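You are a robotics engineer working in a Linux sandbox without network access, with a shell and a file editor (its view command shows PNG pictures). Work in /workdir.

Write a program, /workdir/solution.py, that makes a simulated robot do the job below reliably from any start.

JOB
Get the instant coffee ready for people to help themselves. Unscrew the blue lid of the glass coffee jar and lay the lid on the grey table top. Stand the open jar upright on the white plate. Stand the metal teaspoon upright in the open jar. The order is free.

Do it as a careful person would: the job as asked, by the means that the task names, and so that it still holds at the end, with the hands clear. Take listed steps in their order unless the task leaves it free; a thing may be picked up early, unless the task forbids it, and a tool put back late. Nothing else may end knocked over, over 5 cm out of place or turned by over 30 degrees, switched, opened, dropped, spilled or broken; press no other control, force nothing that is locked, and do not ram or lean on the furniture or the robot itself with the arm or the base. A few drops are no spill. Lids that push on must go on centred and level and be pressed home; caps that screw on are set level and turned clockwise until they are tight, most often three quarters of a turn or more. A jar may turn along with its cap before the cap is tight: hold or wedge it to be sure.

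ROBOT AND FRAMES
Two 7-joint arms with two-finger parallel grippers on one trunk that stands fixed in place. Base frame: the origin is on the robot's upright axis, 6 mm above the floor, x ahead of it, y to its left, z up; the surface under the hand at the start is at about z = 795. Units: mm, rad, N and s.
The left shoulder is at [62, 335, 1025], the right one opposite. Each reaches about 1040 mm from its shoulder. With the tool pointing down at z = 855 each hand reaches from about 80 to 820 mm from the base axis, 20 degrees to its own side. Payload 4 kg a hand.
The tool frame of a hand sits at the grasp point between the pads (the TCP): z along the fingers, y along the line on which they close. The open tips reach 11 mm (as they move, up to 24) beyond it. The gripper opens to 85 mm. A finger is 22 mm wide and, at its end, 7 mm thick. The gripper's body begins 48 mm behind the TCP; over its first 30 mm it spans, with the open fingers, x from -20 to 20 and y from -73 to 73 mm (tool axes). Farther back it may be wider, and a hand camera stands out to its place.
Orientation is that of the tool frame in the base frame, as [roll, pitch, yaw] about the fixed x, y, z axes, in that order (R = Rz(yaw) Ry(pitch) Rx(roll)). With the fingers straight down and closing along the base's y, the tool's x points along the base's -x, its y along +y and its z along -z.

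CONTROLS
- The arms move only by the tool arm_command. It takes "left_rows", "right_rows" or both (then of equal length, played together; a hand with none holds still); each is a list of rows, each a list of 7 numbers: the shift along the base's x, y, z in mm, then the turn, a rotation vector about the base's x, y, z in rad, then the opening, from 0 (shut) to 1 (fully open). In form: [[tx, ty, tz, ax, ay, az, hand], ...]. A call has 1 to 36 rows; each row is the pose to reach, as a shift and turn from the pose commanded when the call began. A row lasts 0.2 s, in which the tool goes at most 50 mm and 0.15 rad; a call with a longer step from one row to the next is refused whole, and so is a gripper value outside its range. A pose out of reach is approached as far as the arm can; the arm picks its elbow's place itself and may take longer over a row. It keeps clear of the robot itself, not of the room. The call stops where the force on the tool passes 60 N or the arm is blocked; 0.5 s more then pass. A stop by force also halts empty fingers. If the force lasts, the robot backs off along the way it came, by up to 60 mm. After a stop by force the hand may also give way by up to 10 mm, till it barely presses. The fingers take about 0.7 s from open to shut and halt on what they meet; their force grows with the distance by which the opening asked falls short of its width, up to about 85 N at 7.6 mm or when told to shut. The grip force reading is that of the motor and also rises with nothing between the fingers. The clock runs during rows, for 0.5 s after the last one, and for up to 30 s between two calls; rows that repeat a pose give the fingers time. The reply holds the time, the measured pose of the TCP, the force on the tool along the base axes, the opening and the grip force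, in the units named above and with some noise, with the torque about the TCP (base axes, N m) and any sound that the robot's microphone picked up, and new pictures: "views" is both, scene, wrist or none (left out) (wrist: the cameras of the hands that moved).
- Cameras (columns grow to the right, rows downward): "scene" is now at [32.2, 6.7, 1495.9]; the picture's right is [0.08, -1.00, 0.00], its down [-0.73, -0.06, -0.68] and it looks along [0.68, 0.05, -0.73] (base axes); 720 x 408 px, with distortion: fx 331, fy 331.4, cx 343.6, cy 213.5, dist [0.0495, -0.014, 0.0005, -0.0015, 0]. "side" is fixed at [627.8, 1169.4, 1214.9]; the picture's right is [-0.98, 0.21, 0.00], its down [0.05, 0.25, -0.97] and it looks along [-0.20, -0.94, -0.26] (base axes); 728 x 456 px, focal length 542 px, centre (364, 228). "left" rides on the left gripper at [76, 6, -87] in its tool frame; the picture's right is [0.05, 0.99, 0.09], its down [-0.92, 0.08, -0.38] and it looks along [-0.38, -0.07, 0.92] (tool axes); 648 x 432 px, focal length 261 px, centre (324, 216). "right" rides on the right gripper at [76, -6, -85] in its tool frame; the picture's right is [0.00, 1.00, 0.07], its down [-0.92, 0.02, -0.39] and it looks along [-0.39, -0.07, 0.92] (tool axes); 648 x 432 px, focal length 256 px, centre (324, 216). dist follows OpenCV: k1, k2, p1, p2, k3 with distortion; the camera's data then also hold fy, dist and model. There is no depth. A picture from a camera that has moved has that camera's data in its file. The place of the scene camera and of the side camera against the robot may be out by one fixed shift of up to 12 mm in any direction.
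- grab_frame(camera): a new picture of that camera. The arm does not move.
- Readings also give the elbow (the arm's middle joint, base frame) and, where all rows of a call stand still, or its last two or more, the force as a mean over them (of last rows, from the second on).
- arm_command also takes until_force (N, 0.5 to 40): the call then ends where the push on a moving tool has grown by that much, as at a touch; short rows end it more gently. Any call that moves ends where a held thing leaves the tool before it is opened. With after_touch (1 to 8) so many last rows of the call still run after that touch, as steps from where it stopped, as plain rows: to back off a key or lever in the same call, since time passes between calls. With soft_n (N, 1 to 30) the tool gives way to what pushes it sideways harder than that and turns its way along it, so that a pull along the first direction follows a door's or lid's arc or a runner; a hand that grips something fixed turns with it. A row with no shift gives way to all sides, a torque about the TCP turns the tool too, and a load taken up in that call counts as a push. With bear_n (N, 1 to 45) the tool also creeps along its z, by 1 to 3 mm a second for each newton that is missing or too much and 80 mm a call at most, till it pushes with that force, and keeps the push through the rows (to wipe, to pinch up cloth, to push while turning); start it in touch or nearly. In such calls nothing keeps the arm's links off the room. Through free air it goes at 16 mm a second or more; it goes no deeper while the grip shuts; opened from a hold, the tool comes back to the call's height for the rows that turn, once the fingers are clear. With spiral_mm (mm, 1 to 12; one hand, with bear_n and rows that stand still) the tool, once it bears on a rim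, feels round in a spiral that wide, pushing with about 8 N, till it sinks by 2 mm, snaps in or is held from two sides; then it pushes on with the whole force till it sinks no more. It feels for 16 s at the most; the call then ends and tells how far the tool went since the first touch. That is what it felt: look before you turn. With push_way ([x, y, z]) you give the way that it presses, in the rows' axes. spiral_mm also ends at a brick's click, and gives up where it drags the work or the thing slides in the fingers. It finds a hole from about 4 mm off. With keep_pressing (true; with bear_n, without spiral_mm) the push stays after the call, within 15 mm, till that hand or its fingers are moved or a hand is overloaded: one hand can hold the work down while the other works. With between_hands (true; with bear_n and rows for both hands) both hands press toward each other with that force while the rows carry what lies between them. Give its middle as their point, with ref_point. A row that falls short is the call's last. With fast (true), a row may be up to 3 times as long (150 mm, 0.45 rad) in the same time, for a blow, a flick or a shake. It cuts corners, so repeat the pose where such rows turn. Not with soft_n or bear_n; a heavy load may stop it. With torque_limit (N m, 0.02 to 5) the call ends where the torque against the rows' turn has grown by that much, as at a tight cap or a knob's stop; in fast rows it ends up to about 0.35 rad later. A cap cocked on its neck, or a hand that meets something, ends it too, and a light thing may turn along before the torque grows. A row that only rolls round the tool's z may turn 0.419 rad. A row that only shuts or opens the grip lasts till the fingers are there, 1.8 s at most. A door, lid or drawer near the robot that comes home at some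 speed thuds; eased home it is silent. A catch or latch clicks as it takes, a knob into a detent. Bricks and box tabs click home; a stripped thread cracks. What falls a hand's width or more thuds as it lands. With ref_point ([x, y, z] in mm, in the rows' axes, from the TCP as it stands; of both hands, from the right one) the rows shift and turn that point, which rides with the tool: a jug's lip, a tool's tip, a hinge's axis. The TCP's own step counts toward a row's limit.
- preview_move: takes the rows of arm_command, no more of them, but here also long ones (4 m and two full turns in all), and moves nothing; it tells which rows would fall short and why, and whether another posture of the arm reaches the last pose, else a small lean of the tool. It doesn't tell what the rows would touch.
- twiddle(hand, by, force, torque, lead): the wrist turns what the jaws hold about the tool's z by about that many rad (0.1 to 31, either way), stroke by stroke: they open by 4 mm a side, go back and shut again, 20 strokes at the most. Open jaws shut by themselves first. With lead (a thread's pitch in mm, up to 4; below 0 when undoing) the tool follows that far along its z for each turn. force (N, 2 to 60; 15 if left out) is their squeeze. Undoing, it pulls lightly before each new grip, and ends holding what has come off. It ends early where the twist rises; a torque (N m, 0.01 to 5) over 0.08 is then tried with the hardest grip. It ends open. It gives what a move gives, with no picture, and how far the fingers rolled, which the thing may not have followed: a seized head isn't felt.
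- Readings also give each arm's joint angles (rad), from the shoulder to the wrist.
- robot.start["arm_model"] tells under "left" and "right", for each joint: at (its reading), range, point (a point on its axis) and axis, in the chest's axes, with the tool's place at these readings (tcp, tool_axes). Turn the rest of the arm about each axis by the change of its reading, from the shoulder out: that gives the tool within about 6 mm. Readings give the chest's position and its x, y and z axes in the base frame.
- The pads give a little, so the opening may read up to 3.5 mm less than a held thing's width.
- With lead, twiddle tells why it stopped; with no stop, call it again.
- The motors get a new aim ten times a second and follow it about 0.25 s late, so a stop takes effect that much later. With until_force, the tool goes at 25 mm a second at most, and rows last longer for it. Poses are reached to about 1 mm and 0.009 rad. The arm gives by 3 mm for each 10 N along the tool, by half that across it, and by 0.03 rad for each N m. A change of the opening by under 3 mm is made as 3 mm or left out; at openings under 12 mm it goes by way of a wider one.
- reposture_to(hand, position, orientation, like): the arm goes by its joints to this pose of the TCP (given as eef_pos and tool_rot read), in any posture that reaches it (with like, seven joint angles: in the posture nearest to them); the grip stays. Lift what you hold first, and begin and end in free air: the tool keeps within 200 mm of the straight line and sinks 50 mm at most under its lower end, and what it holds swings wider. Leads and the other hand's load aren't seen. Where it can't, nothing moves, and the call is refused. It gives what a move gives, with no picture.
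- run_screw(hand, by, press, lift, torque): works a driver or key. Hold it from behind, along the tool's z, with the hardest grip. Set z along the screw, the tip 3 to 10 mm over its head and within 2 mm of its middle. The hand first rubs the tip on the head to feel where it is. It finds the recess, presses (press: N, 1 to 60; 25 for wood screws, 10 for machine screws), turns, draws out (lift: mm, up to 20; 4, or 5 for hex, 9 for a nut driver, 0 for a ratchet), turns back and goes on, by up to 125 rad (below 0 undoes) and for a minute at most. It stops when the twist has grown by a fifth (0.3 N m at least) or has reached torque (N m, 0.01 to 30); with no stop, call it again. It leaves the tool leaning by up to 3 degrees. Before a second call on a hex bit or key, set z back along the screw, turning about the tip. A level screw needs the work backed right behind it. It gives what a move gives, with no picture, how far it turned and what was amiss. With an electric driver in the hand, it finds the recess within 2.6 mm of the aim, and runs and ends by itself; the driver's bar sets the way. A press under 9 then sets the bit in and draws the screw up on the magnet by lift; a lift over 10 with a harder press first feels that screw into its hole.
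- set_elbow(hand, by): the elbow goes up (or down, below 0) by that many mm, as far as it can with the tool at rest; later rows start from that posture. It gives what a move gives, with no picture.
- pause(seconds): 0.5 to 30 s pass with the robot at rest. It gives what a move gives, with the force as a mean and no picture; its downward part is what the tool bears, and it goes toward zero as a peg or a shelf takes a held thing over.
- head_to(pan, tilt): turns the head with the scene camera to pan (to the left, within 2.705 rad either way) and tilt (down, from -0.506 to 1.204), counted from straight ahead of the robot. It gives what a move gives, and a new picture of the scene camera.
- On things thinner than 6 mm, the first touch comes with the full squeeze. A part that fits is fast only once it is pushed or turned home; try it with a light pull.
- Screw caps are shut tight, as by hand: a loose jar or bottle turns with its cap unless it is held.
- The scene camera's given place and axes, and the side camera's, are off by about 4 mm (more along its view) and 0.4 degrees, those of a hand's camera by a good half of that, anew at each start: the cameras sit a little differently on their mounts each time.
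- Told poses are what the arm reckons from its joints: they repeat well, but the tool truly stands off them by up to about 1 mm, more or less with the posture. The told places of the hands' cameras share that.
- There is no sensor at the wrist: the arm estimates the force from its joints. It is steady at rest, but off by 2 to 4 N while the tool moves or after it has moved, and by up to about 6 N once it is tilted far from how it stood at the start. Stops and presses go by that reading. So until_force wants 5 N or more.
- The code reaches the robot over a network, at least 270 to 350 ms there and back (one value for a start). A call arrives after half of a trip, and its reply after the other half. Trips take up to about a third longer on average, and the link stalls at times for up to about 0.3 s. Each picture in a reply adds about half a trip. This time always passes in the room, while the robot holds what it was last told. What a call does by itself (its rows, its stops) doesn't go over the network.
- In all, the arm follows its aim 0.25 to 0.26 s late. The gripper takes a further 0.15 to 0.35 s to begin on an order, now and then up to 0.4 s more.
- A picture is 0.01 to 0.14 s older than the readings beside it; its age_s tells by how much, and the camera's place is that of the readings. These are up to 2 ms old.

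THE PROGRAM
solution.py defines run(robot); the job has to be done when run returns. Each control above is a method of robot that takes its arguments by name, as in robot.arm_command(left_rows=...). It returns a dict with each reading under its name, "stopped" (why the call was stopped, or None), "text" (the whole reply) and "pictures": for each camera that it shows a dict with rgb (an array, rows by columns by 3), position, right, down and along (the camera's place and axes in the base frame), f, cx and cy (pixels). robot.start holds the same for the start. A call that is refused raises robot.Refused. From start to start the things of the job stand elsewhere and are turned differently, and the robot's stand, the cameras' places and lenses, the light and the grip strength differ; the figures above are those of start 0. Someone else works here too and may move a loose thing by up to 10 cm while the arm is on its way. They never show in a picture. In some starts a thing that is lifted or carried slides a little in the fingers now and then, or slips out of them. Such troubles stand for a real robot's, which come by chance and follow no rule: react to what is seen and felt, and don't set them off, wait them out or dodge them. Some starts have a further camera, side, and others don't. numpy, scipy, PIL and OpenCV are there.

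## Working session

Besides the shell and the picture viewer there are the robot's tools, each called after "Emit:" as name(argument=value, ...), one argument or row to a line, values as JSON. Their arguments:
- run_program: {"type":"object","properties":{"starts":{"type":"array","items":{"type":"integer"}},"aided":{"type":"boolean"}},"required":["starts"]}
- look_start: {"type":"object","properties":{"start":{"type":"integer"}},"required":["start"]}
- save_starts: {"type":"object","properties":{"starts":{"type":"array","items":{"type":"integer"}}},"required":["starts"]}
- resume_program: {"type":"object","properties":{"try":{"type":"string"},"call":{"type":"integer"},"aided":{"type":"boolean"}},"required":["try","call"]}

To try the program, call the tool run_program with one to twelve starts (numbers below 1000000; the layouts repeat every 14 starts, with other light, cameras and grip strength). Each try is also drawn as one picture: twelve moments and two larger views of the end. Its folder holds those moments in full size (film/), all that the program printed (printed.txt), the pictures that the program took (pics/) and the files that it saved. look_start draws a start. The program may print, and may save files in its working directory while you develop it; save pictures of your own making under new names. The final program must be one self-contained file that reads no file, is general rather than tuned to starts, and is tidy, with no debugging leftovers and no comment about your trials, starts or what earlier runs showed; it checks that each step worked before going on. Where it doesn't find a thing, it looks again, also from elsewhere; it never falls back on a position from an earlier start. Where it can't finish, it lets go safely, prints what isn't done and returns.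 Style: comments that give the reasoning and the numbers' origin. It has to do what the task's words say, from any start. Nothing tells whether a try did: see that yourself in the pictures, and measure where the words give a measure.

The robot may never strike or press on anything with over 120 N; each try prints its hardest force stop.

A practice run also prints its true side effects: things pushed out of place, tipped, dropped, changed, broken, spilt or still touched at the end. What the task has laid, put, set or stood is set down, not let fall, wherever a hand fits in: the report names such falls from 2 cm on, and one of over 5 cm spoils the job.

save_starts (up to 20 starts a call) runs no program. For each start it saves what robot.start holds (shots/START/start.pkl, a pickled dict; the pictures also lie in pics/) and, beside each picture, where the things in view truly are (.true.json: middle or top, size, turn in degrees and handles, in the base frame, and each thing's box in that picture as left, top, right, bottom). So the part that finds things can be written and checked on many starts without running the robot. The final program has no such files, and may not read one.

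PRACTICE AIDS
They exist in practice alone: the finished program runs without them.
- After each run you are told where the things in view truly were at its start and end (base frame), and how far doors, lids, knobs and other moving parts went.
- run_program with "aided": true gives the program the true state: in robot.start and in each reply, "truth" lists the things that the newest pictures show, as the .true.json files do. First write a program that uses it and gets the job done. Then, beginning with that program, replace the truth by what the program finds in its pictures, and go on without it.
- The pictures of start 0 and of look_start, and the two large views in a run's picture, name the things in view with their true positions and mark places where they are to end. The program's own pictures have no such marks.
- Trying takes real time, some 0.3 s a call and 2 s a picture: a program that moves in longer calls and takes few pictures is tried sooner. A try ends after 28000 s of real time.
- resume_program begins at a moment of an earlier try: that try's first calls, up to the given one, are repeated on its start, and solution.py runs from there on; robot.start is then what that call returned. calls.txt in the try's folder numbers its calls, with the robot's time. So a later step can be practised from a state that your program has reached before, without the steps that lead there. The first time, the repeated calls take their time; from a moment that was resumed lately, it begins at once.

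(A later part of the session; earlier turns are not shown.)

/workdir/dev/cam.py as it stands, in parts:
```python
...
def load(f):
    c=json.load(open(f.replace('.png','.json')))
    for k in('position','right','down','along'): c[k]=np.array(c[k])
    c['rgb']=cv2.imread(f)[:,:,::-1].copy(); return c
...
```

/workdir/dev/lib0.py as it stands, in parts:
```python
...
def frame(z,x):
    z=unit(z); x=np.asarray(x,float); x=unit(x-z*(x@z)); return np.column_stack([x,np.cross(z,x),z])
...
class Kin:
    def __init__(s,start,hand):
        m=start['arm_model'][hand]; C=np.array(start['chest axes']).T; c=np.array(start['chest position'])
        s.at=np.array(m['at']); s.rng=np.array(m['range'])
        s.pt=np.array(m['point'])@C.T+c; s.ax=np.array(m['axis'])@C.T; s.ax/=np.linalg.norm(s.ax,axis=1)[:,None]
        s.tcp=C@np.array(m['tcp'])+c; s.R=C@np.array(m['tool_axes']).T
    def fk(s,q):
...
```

View /workdir/pics/c.png

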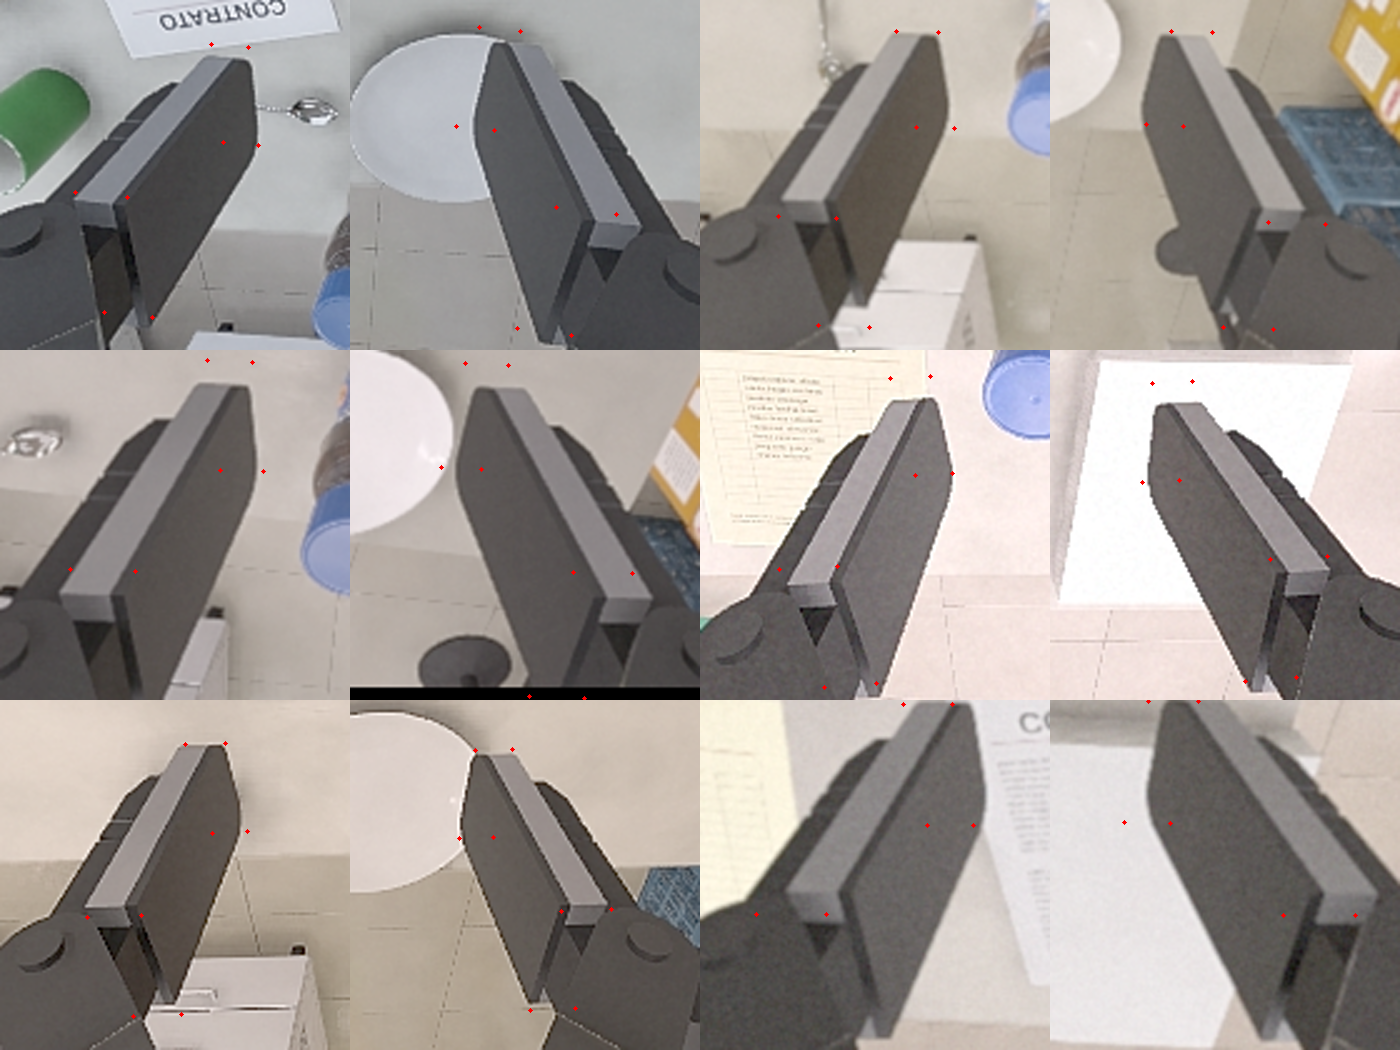

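```bash
cd /workdir && cat > src/p1_geometry.py <<'E'
"""Open the coffee jar, lay its lid on the table, stand it on the plate and stand the spoon in it.

The program works in rounds: it surveys the table, does the first step that is still missing and
surveys again. A thing that was moved or has slipped away is thus simply found anew.

  Jar:   one hand holds it by its waist from the side, the other unscrews the lid from above and
         lays it on bare table top; then the first hand carries the jar low over to the plate.
  Spoon: it is shorter than the jar is deep, so it can be set down in there only by fingers that
         point along it. One hand picks it off the table and offers the handle to the other.

Lengths are in mm, forces in N, angles in rad. A pose is a 4 x 4 matrix in the base frame.
"""
import itertools
import warnings

import cv2
import numpy as np
from scipy import ndimage
from scipy.spatial import cKDTree
from scipy.spatial.transform import Rotation

warnings.filterwarnings("ignore", category=RuntimeWarning)  # NaN stands for "not seen" throughout

# Sizes of the things, as measured on them. Fits and grips allow for a few percent either way.
JAR_PROFILE = ((36, 2), (39, 20), (40, 90), (40, 112))  # (radius, height) of the filled part
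JAR_RADIUS, JAR_HEIGHT, JAR_FLOOR, NECK_RADIUS = 40, 163, 7, 31
WAIST_HEIGHT, WAIST_WIDTH = 65, 75
LID_RADIUS, LID_HEIGHT, LID_SEAT = 32.5, 26, 141  # seat: the lid's lower edge over the jar's foot
PLATE_RADIUS, PLATE_HEIGHT, PLATE_FLOOR, PLATE_WELL = 100, 20, 5, 60
MUG_RADIUS, MUG_HEIGHT, MUG_HANDLE = 39, 95, 38
SPOON_LENGTH = 140
SPOON_SHAPE = np.array([  # from the handle's end: distance, half width, height over the table
    (0, 2.5, 2), (5, 4.8, 3), (50, 3.9, 8), (85, 2.2, 13), (94, 3.5, 11), (100, 9.5, 11),
    (107, 13, 11), (116, 14.5, 11), (126, 13, 11), (134, 9, 11), (140, 2, 11)])

UP = np.array([0.0, 0.0, 1.0])
SIDE = {"left": 1, "right": -1}
OTHER = {"left": "right", "right": "left"}
FULL_OPENING = 85


# ---------------------------------------------------------------------------------------------
# Geometry and the robot's body
# ---------------------------------------------------------------------------------------------

def unit(vector):
    return np.asarray(vector, float) / np.linalg.norm(vector, axis=-1, keepdims=True)


def heading(angle):
    return np.array([np.cos(angle), np.sin(angle), 0.0])


def bearing(vector):
    return np.arctan2(vector[1], vector[0])


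def wrap(angle):
    return (angle + np.pi) % (2 * np.pi) - np.pi


def apart(a, b):
    """Distance as seen from above."""
    return np.linalg.norm(np.asarray(a)[..., :2] - np.asarray(b)[..., :2], axis=-1)


def make_pose(position, z, x):
    """The pose with this z axis whose x axis comes nearest to the one given."""
    z = unit(z)
    x = unit(x - z * np.dot(x, z))
    pose = np.eye(4)
    pose[:3] = np.column_stack([x, np.cross(z, x), z, position])
    return pose


def shift(vector):
    pose = np.eye(4)
    pose[:3, 3] = vector
    return pose


def turn(vector, centre=(0, 0, 0)):
    """A turn by a rotation vector about a point."""
    pose = np.eye(4)
    pose[:3, :3] = cv2.Rodrigues(np.asarray(vector, float))[0]
    pose[:3, 3] = centre - pose[:3, :3] @ centre
    return pose


def turn_between(start, end):
    return Rotation.from_matrix(end[:3, :3] @ start[:3, :3].T).as_rotvec()


def placed(pose, points):
    return np.asarray(points) @ pose[:3, :3].T + pose[:3, 3]


def grid(xs, ys, zs=0.0):
    """All combinations of the coordinates, as an array (x, y[, z], 3)."""
    points = np.stack(np.meshgrid(xs, ys, zs, indexing="ij"), -1).astype(float)
    return points if np.ndim(zs) else points[:, :, 0]


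def rings(profile, count=12):
    """Points round the z axis for each (radius, height)."""
    angles = np.arange(count) * 2 * np.pi / count
    return np.array([(r * np.cos(a), r * np.sin(a), z) for r, z in profile for a in angles])


def tube(start, end, radius):
    """Points on a cylinder, close enough together to measure clearances by them."""
    axis = end - start
    heights = np.linspace(0, np.linalg.norm(axis), 8)
    across = np.eye(3)[np.argmin(np.abs(axis))]
    return placed(make_pose(start, axis, across), rings([(radius, z) for z in heights], 8))


def tip_reach(opening):
    """How far the tips stand beyond the TCP: on their 57 mm links, 11 mm open and 24 mm shut."""
    return np.sqrt(57 ** 2 - (opening / 2 - 5) ** 2) - 32.5


def hand_parts(opening):
    """The hand as convex clouds of points in its tool frame, the two fingers first."""
    span, tip, inner = np.linspace, tip_reach(opening), opening / 2
    finger = grid([-11, 11], [inner, inner + 14], span(tip - 40, tip, 3)).reshape(-1, 3)
    links = np.vstack([grid([-20, 20], [inner, inner + 22], tip - 42),
                       grid([-20, 20], [inner / 2 + 5, max(inner + 32, 50)], -55),
                       grid([-20, 20], [10, 66], -85)]).reshape(-1, 3)
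    camera = grid(span(63, 98, 3), [-13, 13], span(-115, -80, 3))
    vision_module = grid(span(33, 80, 3), span(-45, 45, 4), [-165, -130])
    plug = grid([-56, -32], [-14, 14], span(-120, -80, 3))
    palm = grid([-20, 20], span(-38, 38, 3), [-78, -48])
    body = rings([(38, -78), (38, -115)] + [(46, z) for z in span(-150, -350, 6)])
    mirror = (1, -1, 1)
    parts = [finger, finger * mirror, links, links * mirror, palm, plug, body, camera, vision_module]
    return [part.reshape(-1, 3) for part in parts]


class Arm:
    """Kinematics of one arm. Its joint axes run z, y, z, y, z, y, z when all read zero."""

    def __init__(self, start, hand):
        model = start["arm_model"][hand]
        chest = shift(start["chest position"])
        chest[:3, :3] = np.transpose(start["chest axes"])
        self.readings = np.array(model["at"])
        self.points = placed(chest, model["point"])
        self.axes = unit(model["axis"] @ chest[:3, :3].T)
        self.tool = chest @ make_pose(model["tcp"], model["tool_axes"][2], model["tool_axes"][0])
        # Near the end of a joint's range, rows make the arm swing its elbow about.
        self.low, self.high = (np.array(model["range"]) + (0.18, -0.18)).T
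        self.low[3] = 0.35  # nor can it follow rows with a straight elbow

        joints, self.zero_tool = self.chain(np.zeros(7))
        self.signs = np.sign([axis[1 if i % 2 else 2] for i, (_, axis) in enumerate(joints)])
        heights = [joints[i][0][2] for i in (1, 3, 5)] + [self.zero_tool[2, 3]]
        self.shoulder = np.append(joints[0][0][:2], heights[0])
        self.upper, self.fore, self.hand = np.diff(heights)

    def chain(self, angles):
        """Each joint's point and axis, and the tool's pose."""
        motion, joints = np.eye(4), []
        for point, axis, change in zip(self.points, self.axes, angles - self.readings):
            joints.append((placed(motion, point), motion[:3, :3] @ axis))
            motion = motion @ turn(axis * change, point)
        return joints, motion @ self.tool

    def solve(self, pose):
        """Joint angles that reach the pose with the elbow on top, or None."""
        wrist = pose[:3, 3] - self.hand * pose[:3, 2] - self.shoulder
        cosine = (wrist @ wrist - self.upper ** 2 - self.fore ** 2) / (2 * self.upper * self.fore)
        if abs(cosine) > 1:
            return None
        swing, bend = bearing(wrist), np.arccos(cosine)
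        lean = np.arccos(unit(wrist)[2]) - np.arctan2(self.fore * np.sin(bend), self.upper + self.fore * cosine)
        forearm = turn((0, 0, swing)) @ turn((0, lean + bend, 0))
        rest = forearm[:3, :3].T @ pose[:3, :3] @ self.zero_tool[:3, :3].T
        if rest[2, 2] > np.cos(0.3):  # with a straight wrist, small moves need large turns
            return None
        sign = 1 if rest[0, 2] >= 0 else -1
        for flip in (sign, -sign):  # first the one of the two wrist postures with less twist
            angles = self.signs * np.array([
                swing, lean, 0, bend, bearing(flip * rest[:, 2]), flip * np.arccos(rest[2, 2]),
                np.arctan2(flip * rest[2, 1], -flip * rest[2, 0])])
            if np.all((self.low < angles) & (angles < self.high)):
                return angles
        return None

    def parts(self, angles, opening):
        """Hand, forearm and upper arm as convex clouds of points in the base frame."""
        joints, tool = self.chain(angles)
        elbow, wrist = joints[3][0], joints[5][0]
        beyond = 45 * unit(wrist - elbow)  # the joints' housings stand out past their axes
        return ([placed(tool, part) for part in hand_parts(opening)]
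                + [tube(elbow - beyond, wrist + beyond, 52), tube(self.shoulder, elbow, 62)])
E
cat > src/p2_vision.py <<'E'


# ---------------------------------------------------------------------------------------------
# Seeing. There is no depth, so each finder proposes places in space and asks the pictures.
# ---------------------------------------------------------------------------------------------

AREA = grid(np.arange(170, 1000, 2.0), np.arange(-740, 740, 2.0))  # all that the arms reach


class View:
    """A picture with its camera. Its colour maps are NaN where one of the screens hides the room."""

    def __init__(self, picture, screens=(), correction=0.0):
        self.origin = np.array(picture["position"]) + correction
        self.axes = np.array([picture[name] for name in ("right", "down", "along")])
        self.focal = np.array([picture["f"], picture.get("fy", picture["f"])])
        self.centre = np.array([picture["cx"], picture["cy"]]) - 0.5
        self.distortion = picture.get("dist")

        hidden = np.zeros(picture["rgb"].shape[:2], np.uint8)
        for screen in screens:
            pixels = self.project(screen)
            pixels = pixels[np.isfinite(pixels[:, 0])].astype(np.int32)
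            if len(pixels) > 2:
                cv2.fillConvexPoly(hidden, cv2.convexHull(pixels), 1)
        rgb = cv2.GaussianBlur(picture["rgb"].astype(np.float32), (0, 0), 0.6) + 8
        rgb[cv2.dilate(hidden, np.ones((11, 11))) > 0] = np.nan

        # Table, floor and paper fill most of any picture and are all but neutral, so dividing
        # by the median takes out both exposure and colour cast.
        seen = np.isfinite(rgb[..., 0])
        tint = np.median(rgb[seen] / rgb[seen].mean(-1, keepdims=True), axis=0)
        red, green, blue = np.moveaxis(rgb / (tint * np.median(rgb[seen])), -1, 0)
        grey = (red + green + blue) / 3
        self.light = np.log(np.dstack([red, green, blue]))
        self.blue = np.clip(8 * (0.88 - np.maximum(red, green) / blue), 0, 1)
        self.green = np.clip(8 * (0.88 - np.maximum(red, blue) / green), 0, 1)
        self.dark = np.clip(5 * (0.75 - grey), 0, 1)

    def project(self, points):
        """Pixel coordinates; NaN for points that are not well in front of the lens."""
        local = (points - self.origin) @ self.axes.T
        xy = local[..., :2] / np.where(local[..., 2:] > 10, local[..., 2:], np.nan)
        if self.distortion is not None:
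            # The polynomial holds only inside the picture; its skew terms stay under a pixel.
            k1, k2 = self.distortion[:2]
            square = np.minimum((xy * xy).sum(-1, keepdims=True), 3)
            xy = xy * (1 + square * (k1 + square * k2))
        return (xy * self.focal + self.centre).astype(np.float32)

    def at(self, image, points, nudge=0.0):
        """What one of the colour maps shows at points in space, optionally some pixels aside."""
        pixels = np.nan_to_num(self.project(points) + np.float32(nudge), nan=-9)
        values = cv2.remap(image, pixels.reshape(len(pixels), -1, 2), None, cv2.INTER_LINEAR,
                           borderValue=(np.nan,) * 3)
        return values.reshape(pixels.shape[:-1] + image.shape[2:])


def search(score, start, spans, step):
    """The point within the spans (x, y, z) that scores best, coarsely and then finely."""
    best, spans = np.array(start, float), np.array(spans, float)
    for _ in range(2):
        points = best + grid(*(np.arange(-s, s + step / 2, step) for s in spans)).reshape(-1, 3)
        scores = np.nan_to_num(score(points))
        best, spans, step = points[np.argmax(scores)], np.minimum(spans, step), step / 4
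    return best, scores.max()


def camera_error(pictures_and_tools):
    """By how much a hand's camera is off its told place (tool axes), from its own open fingers.

    The jar leaves the fingers 5 mm a side, and the told place alone may be out by nearly that.
    """
    steps = np.linspace(0, 1, 8)[:, None]
    edges = (((10, 43.5, 10), (10, 48, 10), (0.6, 0, 0.6)),  # a pad's outline: from, to, outward
             ((7, 42.5, 11), (-7, 42.5, 11), (0, -0.9, 0)),
             ((-11, 42.5, 6), (-11, 42.5, -12), (0, -0.9, 0)))
    finger = np.vstack([np.hstack([a + steps * np.subtract(b, a), np.tile(out, (8, 1))]) for a, b, out in edges])
    outline, outward = np.hsplit(np.vstack([finger, finger * (1, -1, 1, 1, -1, 1)]), 2)
    views = [(View(picture), tool) for picture, tool in pictures_and_tools]

    def dark_on_light(errors):
        points = outline - errors[:, None]
        rises = [view.at(view.light, placed(tool, points + outward))
                 - view.at(view.light, placed(tool, points - outward)) for view, tool in views]
        return np.nanmean(rises, axis=(0, 2, 3))

    error, contrast = search(dark_on_light, (0, 0, 0), (9, 9, 9), 1.0)
    return error if contrast > 0.25 else np.zeros(3)


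def table_height(views, guess):
    """The height at which the print on the papers coincides in the pictures."""
    def agreement(height):
        layers = [view.at(view.light[..., 1].copy(), AREA[20:-40, 80:-80] + height * UP) for view in views]
        details = [np.nan_to_num(np.clip(cv2.GaussianBlur(a, (0, 0), 1) - cv2.GaussianBlur(a, (0, 0), 3), -.05, .05))
                   for a in layers]
        return sum(np.sum(a * b) for a, b in itertools.combinations(details, 2))

    rough = max(guess + np.arange(-40, 41, 4.0), key=agreement)
    return max(rough + np.arange(-3, 3.1, 0.5), key=agreement) - 1  # the sheets are 0 to 4 mm thick


def disc_mean(image, radius):
    kernel = cv2.getStructuringElement(cv2.MORPH_ELLIPSE, (2 * int(radius) + 1,) * 2).astype(np.float32)
    return cv2.filter2D(image, -1, kernel / kernel.sum())


def find_upright(views, colour, base, heights, radius):
    """Foot and score of the best upright thing of that colour and radius.

    A point in space counts only if every view that sees it shows the colour there, which leaves
    out whatever stands on the floor beyond the table.
    """
    points = AREA[::2, ::2]
    images = [colour(view) for view in views]
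    filled = np.zeros(points.shape[:2], np.float32)
    for height in heights:
        seen = np.array([view.at(image, points + (base + height) * UP) for view, image in zip(views, images)])
        filled += np.where(np.isfinite(seen).sum(0) >= min(2, len(views)), np.nanmin(seen, 0), 0) / len(heights)
    scores = (4 * disc_mean(filled, radius / 4) - 4 * disc_mean(filled, radius / 2)) / 3  # disc less ring
    return points.reshape(-1, 3)[np.argmax(scores)] + base * UP, scores.max()


def fit_outline(views, profile, foot, spans, step=2.0, colour=lambda view: view.light):
    """Move a round thing to where its outline lies on edges in the views; gives foot and score."""
    surface = rings(profile, 48)
    outlines = []
    for view in views:
        pixels = view.project(surface + foot)
        if not np.isfinite(pixels).all():
            continue
        corners = cv2.convexHull(pixels, returnPoints=False)[:, 0]
        corners = np.append(corners, corners[0])
        sides = np.diff(pixels[corners], axis=0)
        along = np.append(0, np.cumsum(np.linalg.norm(sides, axis=1)))
        marks = np.arange(0, along[-1], max(3, along[-1] / 120))
        points = np.column_stack([np.interp(marks, along, c) for c in surface[corners].T])
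        normals = unit(sides[:, ::-1] * (1, -1))[np.searchsorted(along, marks, "right") - 1]
        # The two samples lie one search step apart, so that no edge falls between the trials.
        reach = max(1.2, 0.6 * step * view.focal[0] / np.linalg.norm(surface.mean(0) + foot - view.origin))
        outlines.append((view, np.atleast_3d(colour(view)), points, normals * reach))

    def edginess(feet):
        jumps = np.hstack([np.abs(view.at(image, feet[:, None] + points, normals)
                                  - view.at(image, feet[:, None] + points, -normals)).max(-1)
                           for view, image, points, normals in outlines])
        return np.nansum(jumps / (jumps + 0.4), 1) / np.maximum(np.isfinite(jumps).sum(1), 40)

    return search(edginess, foot, spans, step) if outlines else (foot, 0.0)


def edge_field(view, points, floor):
    """Edges on a level grid of points, as complex numbers that turn twice as fast as the edge's
    normal. Light on dark and dark on light then count alike, print and grain cancel out, and any
    slope well over the floor (in log brightness a cell) has the same weight."""
    light = view.at(view.light, points).mean(-1)
    slope = cv2.Sobel(light, -1, 0, 1, scale=1 / 8) + 1j * cv2.Sobel(light, -1, 1, 0, scale=1 / 8)
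    return slope ** 2 / (np.abs(slope) ** 2 + floor ** 2)


def along_outline(field, outline):
    """For each cell: how well the edges follow a closed outline (in cells) centred there, and
    which share of that outline is in sight."""
    sides = np.roll(outline, -1, axis=0) - outline
    normals = sides[:, 1] - 1j * sides[:, 0]
    half = int(np.abs(outline).max()) + 2
    cells = tuple(np.round(outline + sides / 2 + half).astype(int).T)
    pattern, weight = np.zeros((2 * half + 1,) * 2, np.complex64), np.zeros((2 * half + 1,) * 2, np.float32)
    np.add.at(pattern, cells, normals ** 2 / np.abs(normals))
    np.add.at(weight, cells, np.abs(normals))

    def correlate(image, kernel):
        return cv2.filter2D(np.nan_to_num(image).astype(np.float32), -1, kernel / weight.sum(),
                            borderType=cv2.BORDER_CONSTANT)

    return (correlate(field.real, pattern.real) + correlate(field.imag, pattern.imag),
            correlate(np.isfinite(field), weight))


def find_plate(views, table):
    """The plate's foot and a score. It may be as grey as the table, but its rim always shows."""
    fields = [edge_field(view, AREA + (table + PLATE_HEIGHT) * UP, 0.015) for view in views]
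    best = np.zeros(AREA.shape[:2])
    for radius in PLATE_RADIUS + np.arange(-6, 7, 2):
        match, seen = np.sum([along_outline(field, rings([(radius / 2, 0)], 300)[:, :2]) for field in fields], 0)
        best = np.maximum(best, match / np.maximum(seen, 0.4 * np.sqrt(len(views))))
    return AREA.reshape(-1, 3)[np.argmax(best)] + table * UP, best.max()
E
cat > dev/off.py <<'E'
import pickle,glob,time,sys,os
for f in sorted(glob.glob('/workdir/src/p[0-9]*.py')): exec(compile(open(f).read(),f,'exec'))
np.set_printoptions(precision=1,suppress=True,linewidth=200)
def survey_data(s,use=(0,1,2)):
    st=pickle.load(open(f'/workdir/shots/{s}/start.pkl','rb')); arms={h:Arm(st,h) for h in SIDE}
    sh=[pickle.load(open(f,'rb')) for f in sorted(glob.glob(f'/workdir/runs/011_start{s}/shot*.pkl'))]
    th={t['name']:t for r in sh for t in r['truth']}
    P=[(400,340,1200,12),(520,140,1200,16),(640,340,1180,25)]; V=[]; err={}
    def tool(h,i): x,y,z,t=P[i]; t=np.radians(t); return make_pose((x,SIDE[h]*y,z),(np.sin(t),0,-np.cos(t)),np.array([1.,0,0]))
    def cam(c): return make_pose(c['position'],c['along'],np.array(c['right']))
    def real(h,c):
        T=shift(st[h+'_eef_pos']); T[:3,:3]=Rotation.from_euler('xyz',st[h+'_tool_rot']).as_matrix()
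        return cam(c)@np.linalg.inv(cam(st['pictures'][h]))@T
    for j,h in enumerate(SIDE):
        err[h]=camera_error([(sh[2*i+j]['pictures'][h],real(h,sh[2*i+j]['pictures'][h])) for i in use])
    for i in use:
        scr=[p for h in SIDE for p in arms[h].parts(arms[h].solve(tool(h,i)),85)]
        for j,h in enumerate(SIDE):
            c=sh[2*i+j]['pictures'][h]; V.append(View(c,[p for k,p in enumerate(scr) if k not in(11*j+7,11*j+8)],tool(h,i)[:3,:3]@err[h]))
    return V,View(sh[6]['pictures']['scene'],scr),th,err
E
cat > dev/t2.py <<'E'
exec(open('/workdir/dev/off.py').read())
for s in range(12):
    t0=time.time(); V,S,th,err=survey_data(s); t1=time.time()
    z=table_height(V,795); zt=th['sorting table top']['top'][2]; t2=time.time()
    c=lambda n:np.array(th[n]['centre'][:2]+[th[n]['foot_top_z'][0]])
    J,js=find_upright(V+[S],lambda v:np.maximum(v.dark,v.blue)*(1-v.green),z,(20,50,80,110),40)
    L,ls=find_upright(V+[S],lambda v:v.blue,z+141,(13,),32)
    L0,l0=find_upright(V+[S],lambda v:v.blue,z,(13,),32)
    M,ms=find_upright(V+[S],lambda v:v.green,z,(10,30,50),39); t3=time.time()
    J2,j2=fit_outline(V,JAR_PROFILE,J,(16,16,0)); L2,l2=fit_outline(V,((LID_RADIUS,0),(LID_RADIUS,26)),L,(10,10,8),colour=lambda v:v.blue); t4=time.time()
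    P,ps=find_plate(V,z); t5=time.time()
    print(s,err['left'],err['right'],'z',z-zt,'J',(J-c('coffee jar'))[:2],'%.2f'%js,(J2-c('coffee jar'))[:2],'%.2f'%j2,'L %.2f %.2f'%(ls,l0),L2-c('lid'),'%.2f'%l2,'M',(M-c('mug'))[:2],'%.2f'%ms,'P',(P-c('side plate'))[:2],'%.2f'%ps)
print(np.diff([t0,t1,t2,t3,t4,t5]))
ims=[cv2.resize(np.nan_to_num(np.exp(v.light)*150,nan=255)[:,:,::-1]*np.where(np.isnan(v.light),[1,0,1],1),(600,400)) for v in (V[2],V[5],S)]
cv2.imwrite('pics/a.png',np.hstack(ims))
E
python dev/t2.py
```

```text
0 [-1.2 -1.5  3. ] [ 0.5 -0.5 -4.2] z 2.5 J [0. 0.] 0.47 [-2.  1.] 0.36 L 0.87 0.00 [-2.   0.5 -1.5] 0.65 M [  1. -74.] 0.01 P [-2. -3.] 0.86
1 [ 0.   1.  -1.5] [-1.5  1.2 -1. ] z 3.5 J [2. 1.] 0.48 [-1.5  0. ] 0.31 L 0.91 0.41 [ 0.  -0.5 -1.5] 0.68 M [-21.  26.] 0.02 P [ 0. -3.] 0.89
2 [-0.8 -0.5  3.8] [ 0.8 -3.  -3.5] z -1.5 J [ 3. -4.] 0.46 [1.5 2. ] 0.31 L 0.90 0.00 [ 0.5  2.  -3. ] 0.58 M [-9. 17.] 0.02 P [1. 3.] 0.92
3 [ 2.  -0.5  1.5] [ 0.2 -1.   1.5] z 0.5 J [ 0. -3.] 0.57 [ 0. -2.] 0.35 L 0.92 0.00 [ 0.5  0.  -3.5] 0.63 M [ -3. -31.] 0.18 P [1. 0.] 0.88
4 [-1.   0.5 -0.2] [-1.  -0.8  3.8] z 2.5 J [0. 2.] 0.54 [-1.5 -1.5] 0.34 L 0.91 0.40 [-1.  -2.  -1.5] 0.61 M [ 8. 22.] 0.59 P [ 1. -3.] 0.81
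5 [-2.  -2.5 -0.5] [2.  1.  2.2] z 2.5 J [-2. -2.] 0.51 [ 2. -2.] 0.34 L 0.92 0.00 [ 0.5  0.  -3.5] 0.65 M [-19.  38.] 0.00 P [ 0. -1.] 0.97
6 [-1.2 -1.2  3.2] [-0.2 -3.   1. ] z 2.0 J [-1. -1.] 0.44 [-2.5  1. ] 0.34 L 0.92 0.00 [-1.5  0.  -2.5] 0.66 M [-11.  19.] 0.05 P [-2. -1.] 0.95
7 [ 1.5 -0.2 -0.2] [2.2 1.8 1. ] z 0.5 J [ 4. -4.] 0.38 [ 4. -1.] 0.29 L 0.92 0.06 [ 3.  -1.5 -2. ] 0.51 M [14. 17.] 0.22 P [ 4. -1.] 0.84
8 [ 0.2 -1.   0.8] [-0.5  0.   4.8] z -2.0 J [13. 11.] 0.51 [2. 0.] 0.33 L 0.89 0.10 [-0.5 -0.5 -5. ] 0.68 M [17. 28.] 0.08 P [-1.  3.] 0.96
9 [-0.5  0.   3.2] [ 1.2 -0.8  1.2] z 0.0 J [2. 1.] 0.43 [ 1.  -0.5] 0.31 L 0.94 0.16 [-0.5 -0.5 -4.5] 0.66 M [17. 40.] 0.01 P [ 0. -1.] 0.87
10 [-1.2 -4.2  4.8] [1.5 0.2 3.2] z 0.5 J [2. 5.] 0.53 [3. 2.] 0.32 L 0.87 0.00 [ 0.5  1.5 -4. ] 0.55 M [-13.  30.] 0.47 P [1. 2.] 0.98
11 [-0.2 -0.2  2.2] [0.  0.  2.5] z 4.0 J [-543. -343.] 0.47 [-526.5 -329. ] 0.15 L 0.91 0.00 [ 0.  0. -1.] 0.62 M [-35.   8.] 0.09 P [ 1. -2.] 0.97
[0.6 2.4 0.3 0.1 1.6][ WARN:0@53.277] global loadsave.cpp:1063 imwrite_ Unsupported depth image for selected encoder is fallbacked to CV_8U.
```

```bash
cd /workdir && cat > dev/t3.py <<'E'
exec(open('/workdir/dev/off.py').read())
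ims=[]
for s in (0,3,4,6,9,10):
    V,S,th,err=survey_data(s); z=th['sorting table top']['top'][2]
    F=np.array([edge_field(v,AREA+(z+2)*UP,0.015) for v in V])
    m=np.nanmedian(F.real,0)+1j*np.nanmedian(F.imag,0)
    m=np.nan_to_num(m); m=np.abs(cv2.GaussianBlur(m.real,(0,0),1)+1j*cv2.GaussianBlur(m.imag,(0,0),1))
    L=np.nanmedian([v.at(v.light,AREA+z*UP) for v in V],0)
    ims.append(np.hstack([np.nan_to_num(np.exp(L)*150)[::-1,::-1,::-1],np.dstack([m[::-1,::-1]*500]*3)]))
cv2.imwrite('pics/b.png',cv2.resize(np.vstack([np.hstack(ims[i:i+2]) for i in(0,2,4)]).clip(0,255).astype(np.uint8),None,fx=.66,fy=.66,interpolation=cv2.INTER_AREA))
E
python dev/t3.py
```

```text
(no output)
```

View /workdir/pics/a.png

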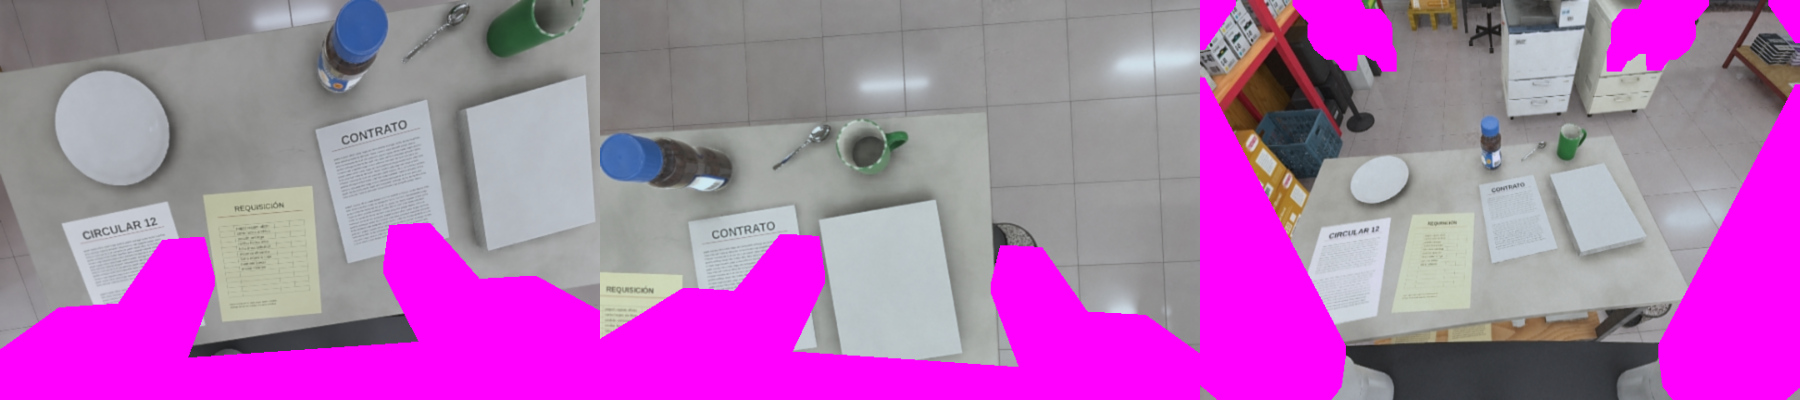

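View /workdir/pics/b.png

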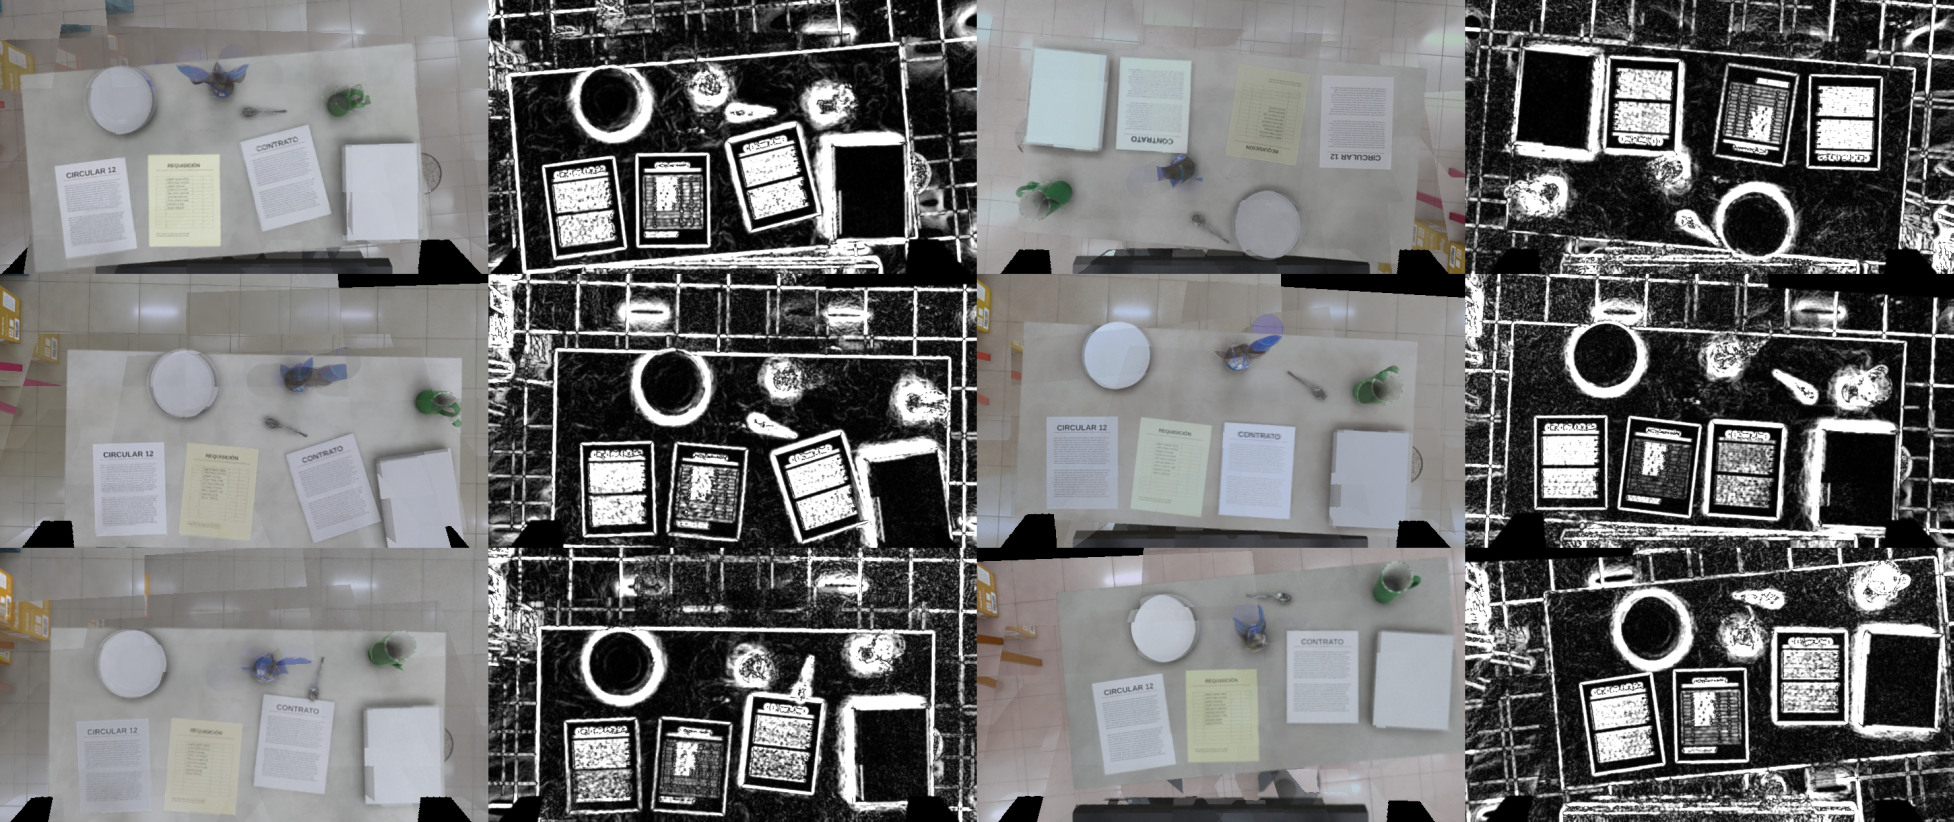

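```bash
cd /workdir && python - <<'E'
s=open('src/p2_vision.py').read()
a=s.index('def disc_mean'); b=s.index('def fit_outline'); c=s.index('def edge_field')
fit=s[b:c]
new=fit+'''def disc_mean(image, radius):
    kernel = cv2.getStructuringElement(cv2.MORPH_ELLIPSE, (2 * int(radius) + 1,) * 2).astype(np.float32)
    return cv2.filter2D(image, -1, kernel / kernel.sum())


def peaks(scores, count, gap):
    """Cells of the highest local maxima that lie at least the gap apart."""
    tops = np.argwhere((scores == ndimage.maximum_filter(scores, 2 * gap + 1)) & (scores > 0.02))
    return [tuple(cell) for cell in tops[np.argsort(-scores[tuple(tops.T)])[:count]]]


def columns(views, colour, base, heights, radius, vote=np.nanmin):
    """Likely feet, each with a score, of an upright thing of that colour and radius.

    By default a point in space counts only if every view that sees it shows the colour there,
    which leaves out whatever stands on the floor beyond the table.
    """
    points = AREA[::2, ::2] + base * UP
    images = [colour(view) for view in views]
    filled = np.zeros(points.shape[:2], np.float32)
    for height in heights:
        seen = np.array([view.at(image, points + height * UP) for view, image in zip(views, images)])
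        filled += np.where(np.isfinite(seen).sum(0) >= min(2, len(views)), vote(seen, 0), 0) / len(heights)
    scores = 4 / 3 * (disc_mean(filled, radius / 4) - disc_mean(filled, radius / 2))  # disc less ring
    return [(points[cell], scores[cell]) for cell in peaks(scores, 4, 12)]


def find_lid(views, base, near=None):
    """The middle of the lid's lower edge, if that is at about the given height; else None."""
    profile = ((LID_RADIUS, 0), (LID_RADIUS - 1, LID_HEIGHT - 3), (LID_RADIUS - 4, LID_HEIGHT))
    for foot, score in columns(views, lambda view: view.blue, base, [LID_HEIGHT / 2], LID_RADIUS):
        if score > 0.55 and (near is None or apart(foot, near) < MOVED_AT_MOST):
            return fit_outline(views, profile, foot, (12, 12, 12), colour=lambda view: view.blue)[0]
    return None


def find_jar(views, base):
    """The jar's foot, or None. Open or shut, it is a column of dark coffee and blue label."""
    def coffee_or_label(view):
        return np.maximum(view.dark, view.blue) * (1 - view.green)

    fits = [fit_outline(views, JAR_PROFILE, foot, (20, 20, 0)) + (score,)
            for foot, score in columns(views, coffee_or_label, base, (20, 45, 70, 95), JAR_RADIUS)]
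    DBG.append([(f[0][:2].round(), round(f[1], 2), round(f[2], 2)) for f in fits][:3])
    foot, edges, _ = max(fits, key=lambda fit: fit[1] ** 2 * fit[2], default=(None, 0, 0))
    return foot if edges > 0.2 else None


def find_mug(views, table):
    """The green mug's foot, or None. From above only its white inside shows, so views may differ."""
    for foot, _ in columns(views, lambda view: view.green, table, (5, 20, 35), MUG_RADIUS, np.nanmean):
        foot, edges = fit_outline(views, ((MUG_RADIUS, 2), (MUG_RADIUS, MUG_HEIGHT)), foot, (48, 48, 0), 4.0,
                                  colour=lambda view: view.green)
        DBG.append((round(_, 2), round(edges, 2)))
        if edges > 0.2:
            return foot
    return None


'''
s=s[:a]+new+s[c:]+'''

def spoon_outline():
    """Points round the spoon and their outward normals. The spoon's frame has its origin on the
    table under its middle, x toward the bowl and z up."""
    along = np.concatenate([[0.1, 2], np.arange(5, 94, 5.0), np.arange(94, 137, 2.5), [138.5, 139.9]])
    half, height = (np.interp(along, SPOON_SHAPE[:, 0], SPOON_SHAPE[:, i]) for i in (1, 2))
    side = np.column_stack([along - SPOON_LENGTH / 2, half, height])
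    points = np.vstack([side, side[::-1] * (1, -1, 1)])
    return points, unit(np.cross(UP, np.roll(points, -1, 0) - np.roll(points, 1, 0)))


def fit_spoon(views, guess):
    """Refine a spoon's pose. The score is high where its outline parts glitter from plain ground."""
    outline, normals = spoon_outline()

    def pose(change):  # a unit moves the outline across itself by about 1 mm at most
        return guess @ shift((2 * change[0], change[1], 0)) @ turn(UP * change[2] / 60)

    def edginess(changes):
        poses = np.array([pose(change) for change in changes])
        turns = poses[:, :3, :3].transpose(0, 2, 1)
        points, outward = outline @ turns + poses[:, None, :3, 3], normals @ turns
        scores = []
        for view in views:
            grey = view.light.mean(-1)
            reach = max(1.0, 1.1 * np.linalg.norm(guess[:3, 3] - view.origin) / view.focal[0])
            jumps = np.abs(np.diff([view.at(grey, points + n * reach * outward) for n in (-1, 1, 3)], axis=0))
            scores.append(np.subtract(*jumps / (jumps + 0.3)))
        return np.nansum(np.hstack(scores), 1) / np.maximum(np.isfinite(np.hstack(scores)).sum(1), 60)

    change, score = search(edginess, (0, 0, 0), (6, 6, 6), 1.5)
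    return pose(change), score


def find_spoons(views, table, near=None):
    """Likely poses of the lying spoon with their scores, the best first.

    It mirrors the room, so it has no colour of its own, only sharp contrasts inside its outline.
    """
    reach = np.arange(-190, 190, 2.0)
    points = (AREA if near is None else grid(near[0] + reach, near[1] + reach)) + table * UP
    greys = [view.at(view.light, points + 8 * UP).mean(-1) for view in views]
    contrasts = [np.ptp([np.roll(grey, step, (0, 1)) for step in itertools.product((-1, 0, 1), repeat=2)], axis=0)
                 for grey in greys]
    glitter = np.nan_to_num(np.clip(2.5 * np.nanmedian(contrasts, 0) - 0.2, 0, 1), nan=0.15).astype(np.float32)

    angles = np.radians(np.arange(0, 360, 6))
    matches = []
    for angle in angles:
        cells = np.round(placed(turn(angle * UP), spoon_outline()[0])[:, 1::-1] / 2 + 45).astype(np.int32)
        distance = ndimage.distance_transform_edt(cv2.fillPoly(np.ones((91, 91), np.uint8), [cells], 0))
        inside, around = distance == 0, (distance > 2.5) & (distance < 8)
        matches.append(cv2.filter2D(glitter, -1, inside / inside.sum() - 1.3 * around / around.sum()))
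    best = np.max(matches, 0)

    found = []
    for cell in peaks(best, 4, 25):
        angle = angles[np.argmax([match[cell] for match in matches])]
        pose, edges = max((fit_spoon(views, shift(points[cell]) @ turn((angle + flip) * UP)) for flip in (0, np.pi)),
                          key=lambda fit: fit[1])
        found.append((pose, edges, best[cell]))
    return sorted(found, key=lambda fit: -fit[1])
'''
s=s.replace('''- 1  # the sheets''','''- 2  # the sheets''').replace('''# all that the arms reach
''','''# all that the arms reach
MOVED_AT_MOST = 125  # someone may move a thing by 100 mm
DBG = []
''')
open('src/p2_vision.py','w').write(s)
E
cat > dev/t2.py <<'E'
exec(open('/workdir/dev/off.py').read())
np.set_printoptions(legacy='1.25')
for s in range(12):
    V,S,th,err=survey_data(s,(1,2)); DBG.clear()
    z=th['sorting table top']['top'][2]
    c=lambda n:np.array(th[n]['centre'][:2]+[th[n]['foot_top_z'][0]])
    J=find_jar(V+[S],z); M=find_mug(V+[S],z); L=find_lid(V+[S],z+141); t0=time.time(); sp=find_spoons(V,z)
    print(s,'J',J-c('coffee jar'),[(float('%.2f'%d[1]),float('%.2f'%d[2])) for d in DBG[0][:2]],'M',None if M is None else M-c('mug'),DBG[1:],'L',L-c('lid'),'S',sp[0][0][:3,3]-c('teaspoon'),'%.0f'%np.degrees(wrap(bearing(sp[0][0][:,0])-np.radians(th['teaspoon']['yaw']))),' '.join('%.2f/%.2f'%x[1:] for x in sp[:3]),'%.1fs'%(time.time()-t0))
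E
python dev/t2.py
```

```text
0 J [-2.   0.5  1. ] [(0.35, 0.42), (0.33, 0.4)] M [ 0. 16.  1.] [(0.44, 0.28)] L [-1.5  0.   1.5] S [-448.8  305.8    1. ] -175 0.37/0.59 0.28/0.74 0.16/0.65 1.7s
1 J [-1.   1.5  0. ] [(0.33, 0.54), (0.34, 0.39)] M [-9. 12.  0.] [(0.48, 0.27)] L [ 0.5 -1.   2. ] S [-1.   0.4  0. ] 0 0.24/0.51 0.14/0.44 0.14/0.55 1.7sTraceback (most recent call last):
  File "/workdir/dev/t2.py", line 7, in <module>
    J=find_jar(V+[S],z); M=find_mug(V+[S],z); L=find_lid(V+[S],z+141); t0=time.time(); sp=find_spoons(V,z)
  File "/workdir/src/p2_vision.py", line 175, in find_jar
    fits = [fit_outline(views, JAR_PROFILE, foot, (20, 20, 0)) + (score,)
            ~~~~~~~~~~~^^^^^^^^^^^^^^^^^^^^^^^^^^^^^^^^^^^^^^^
  File "/workdir/src/p2_vision.py", line 120, in fit_outline
    normals = unit(sides[:, ::-1] * (1, -1))[np.searchsorted(along, marks, "right") - 1]
              ~~~~~~~~~~~~~~~~~~~~~~~~~~~~~~^^^^^^^^^^^^^^^^^^^^^^^^^^^^^^^^^^^^^^^^^^^^
IndexError: index 54 is out of bounds for axis 0 with size 54
```

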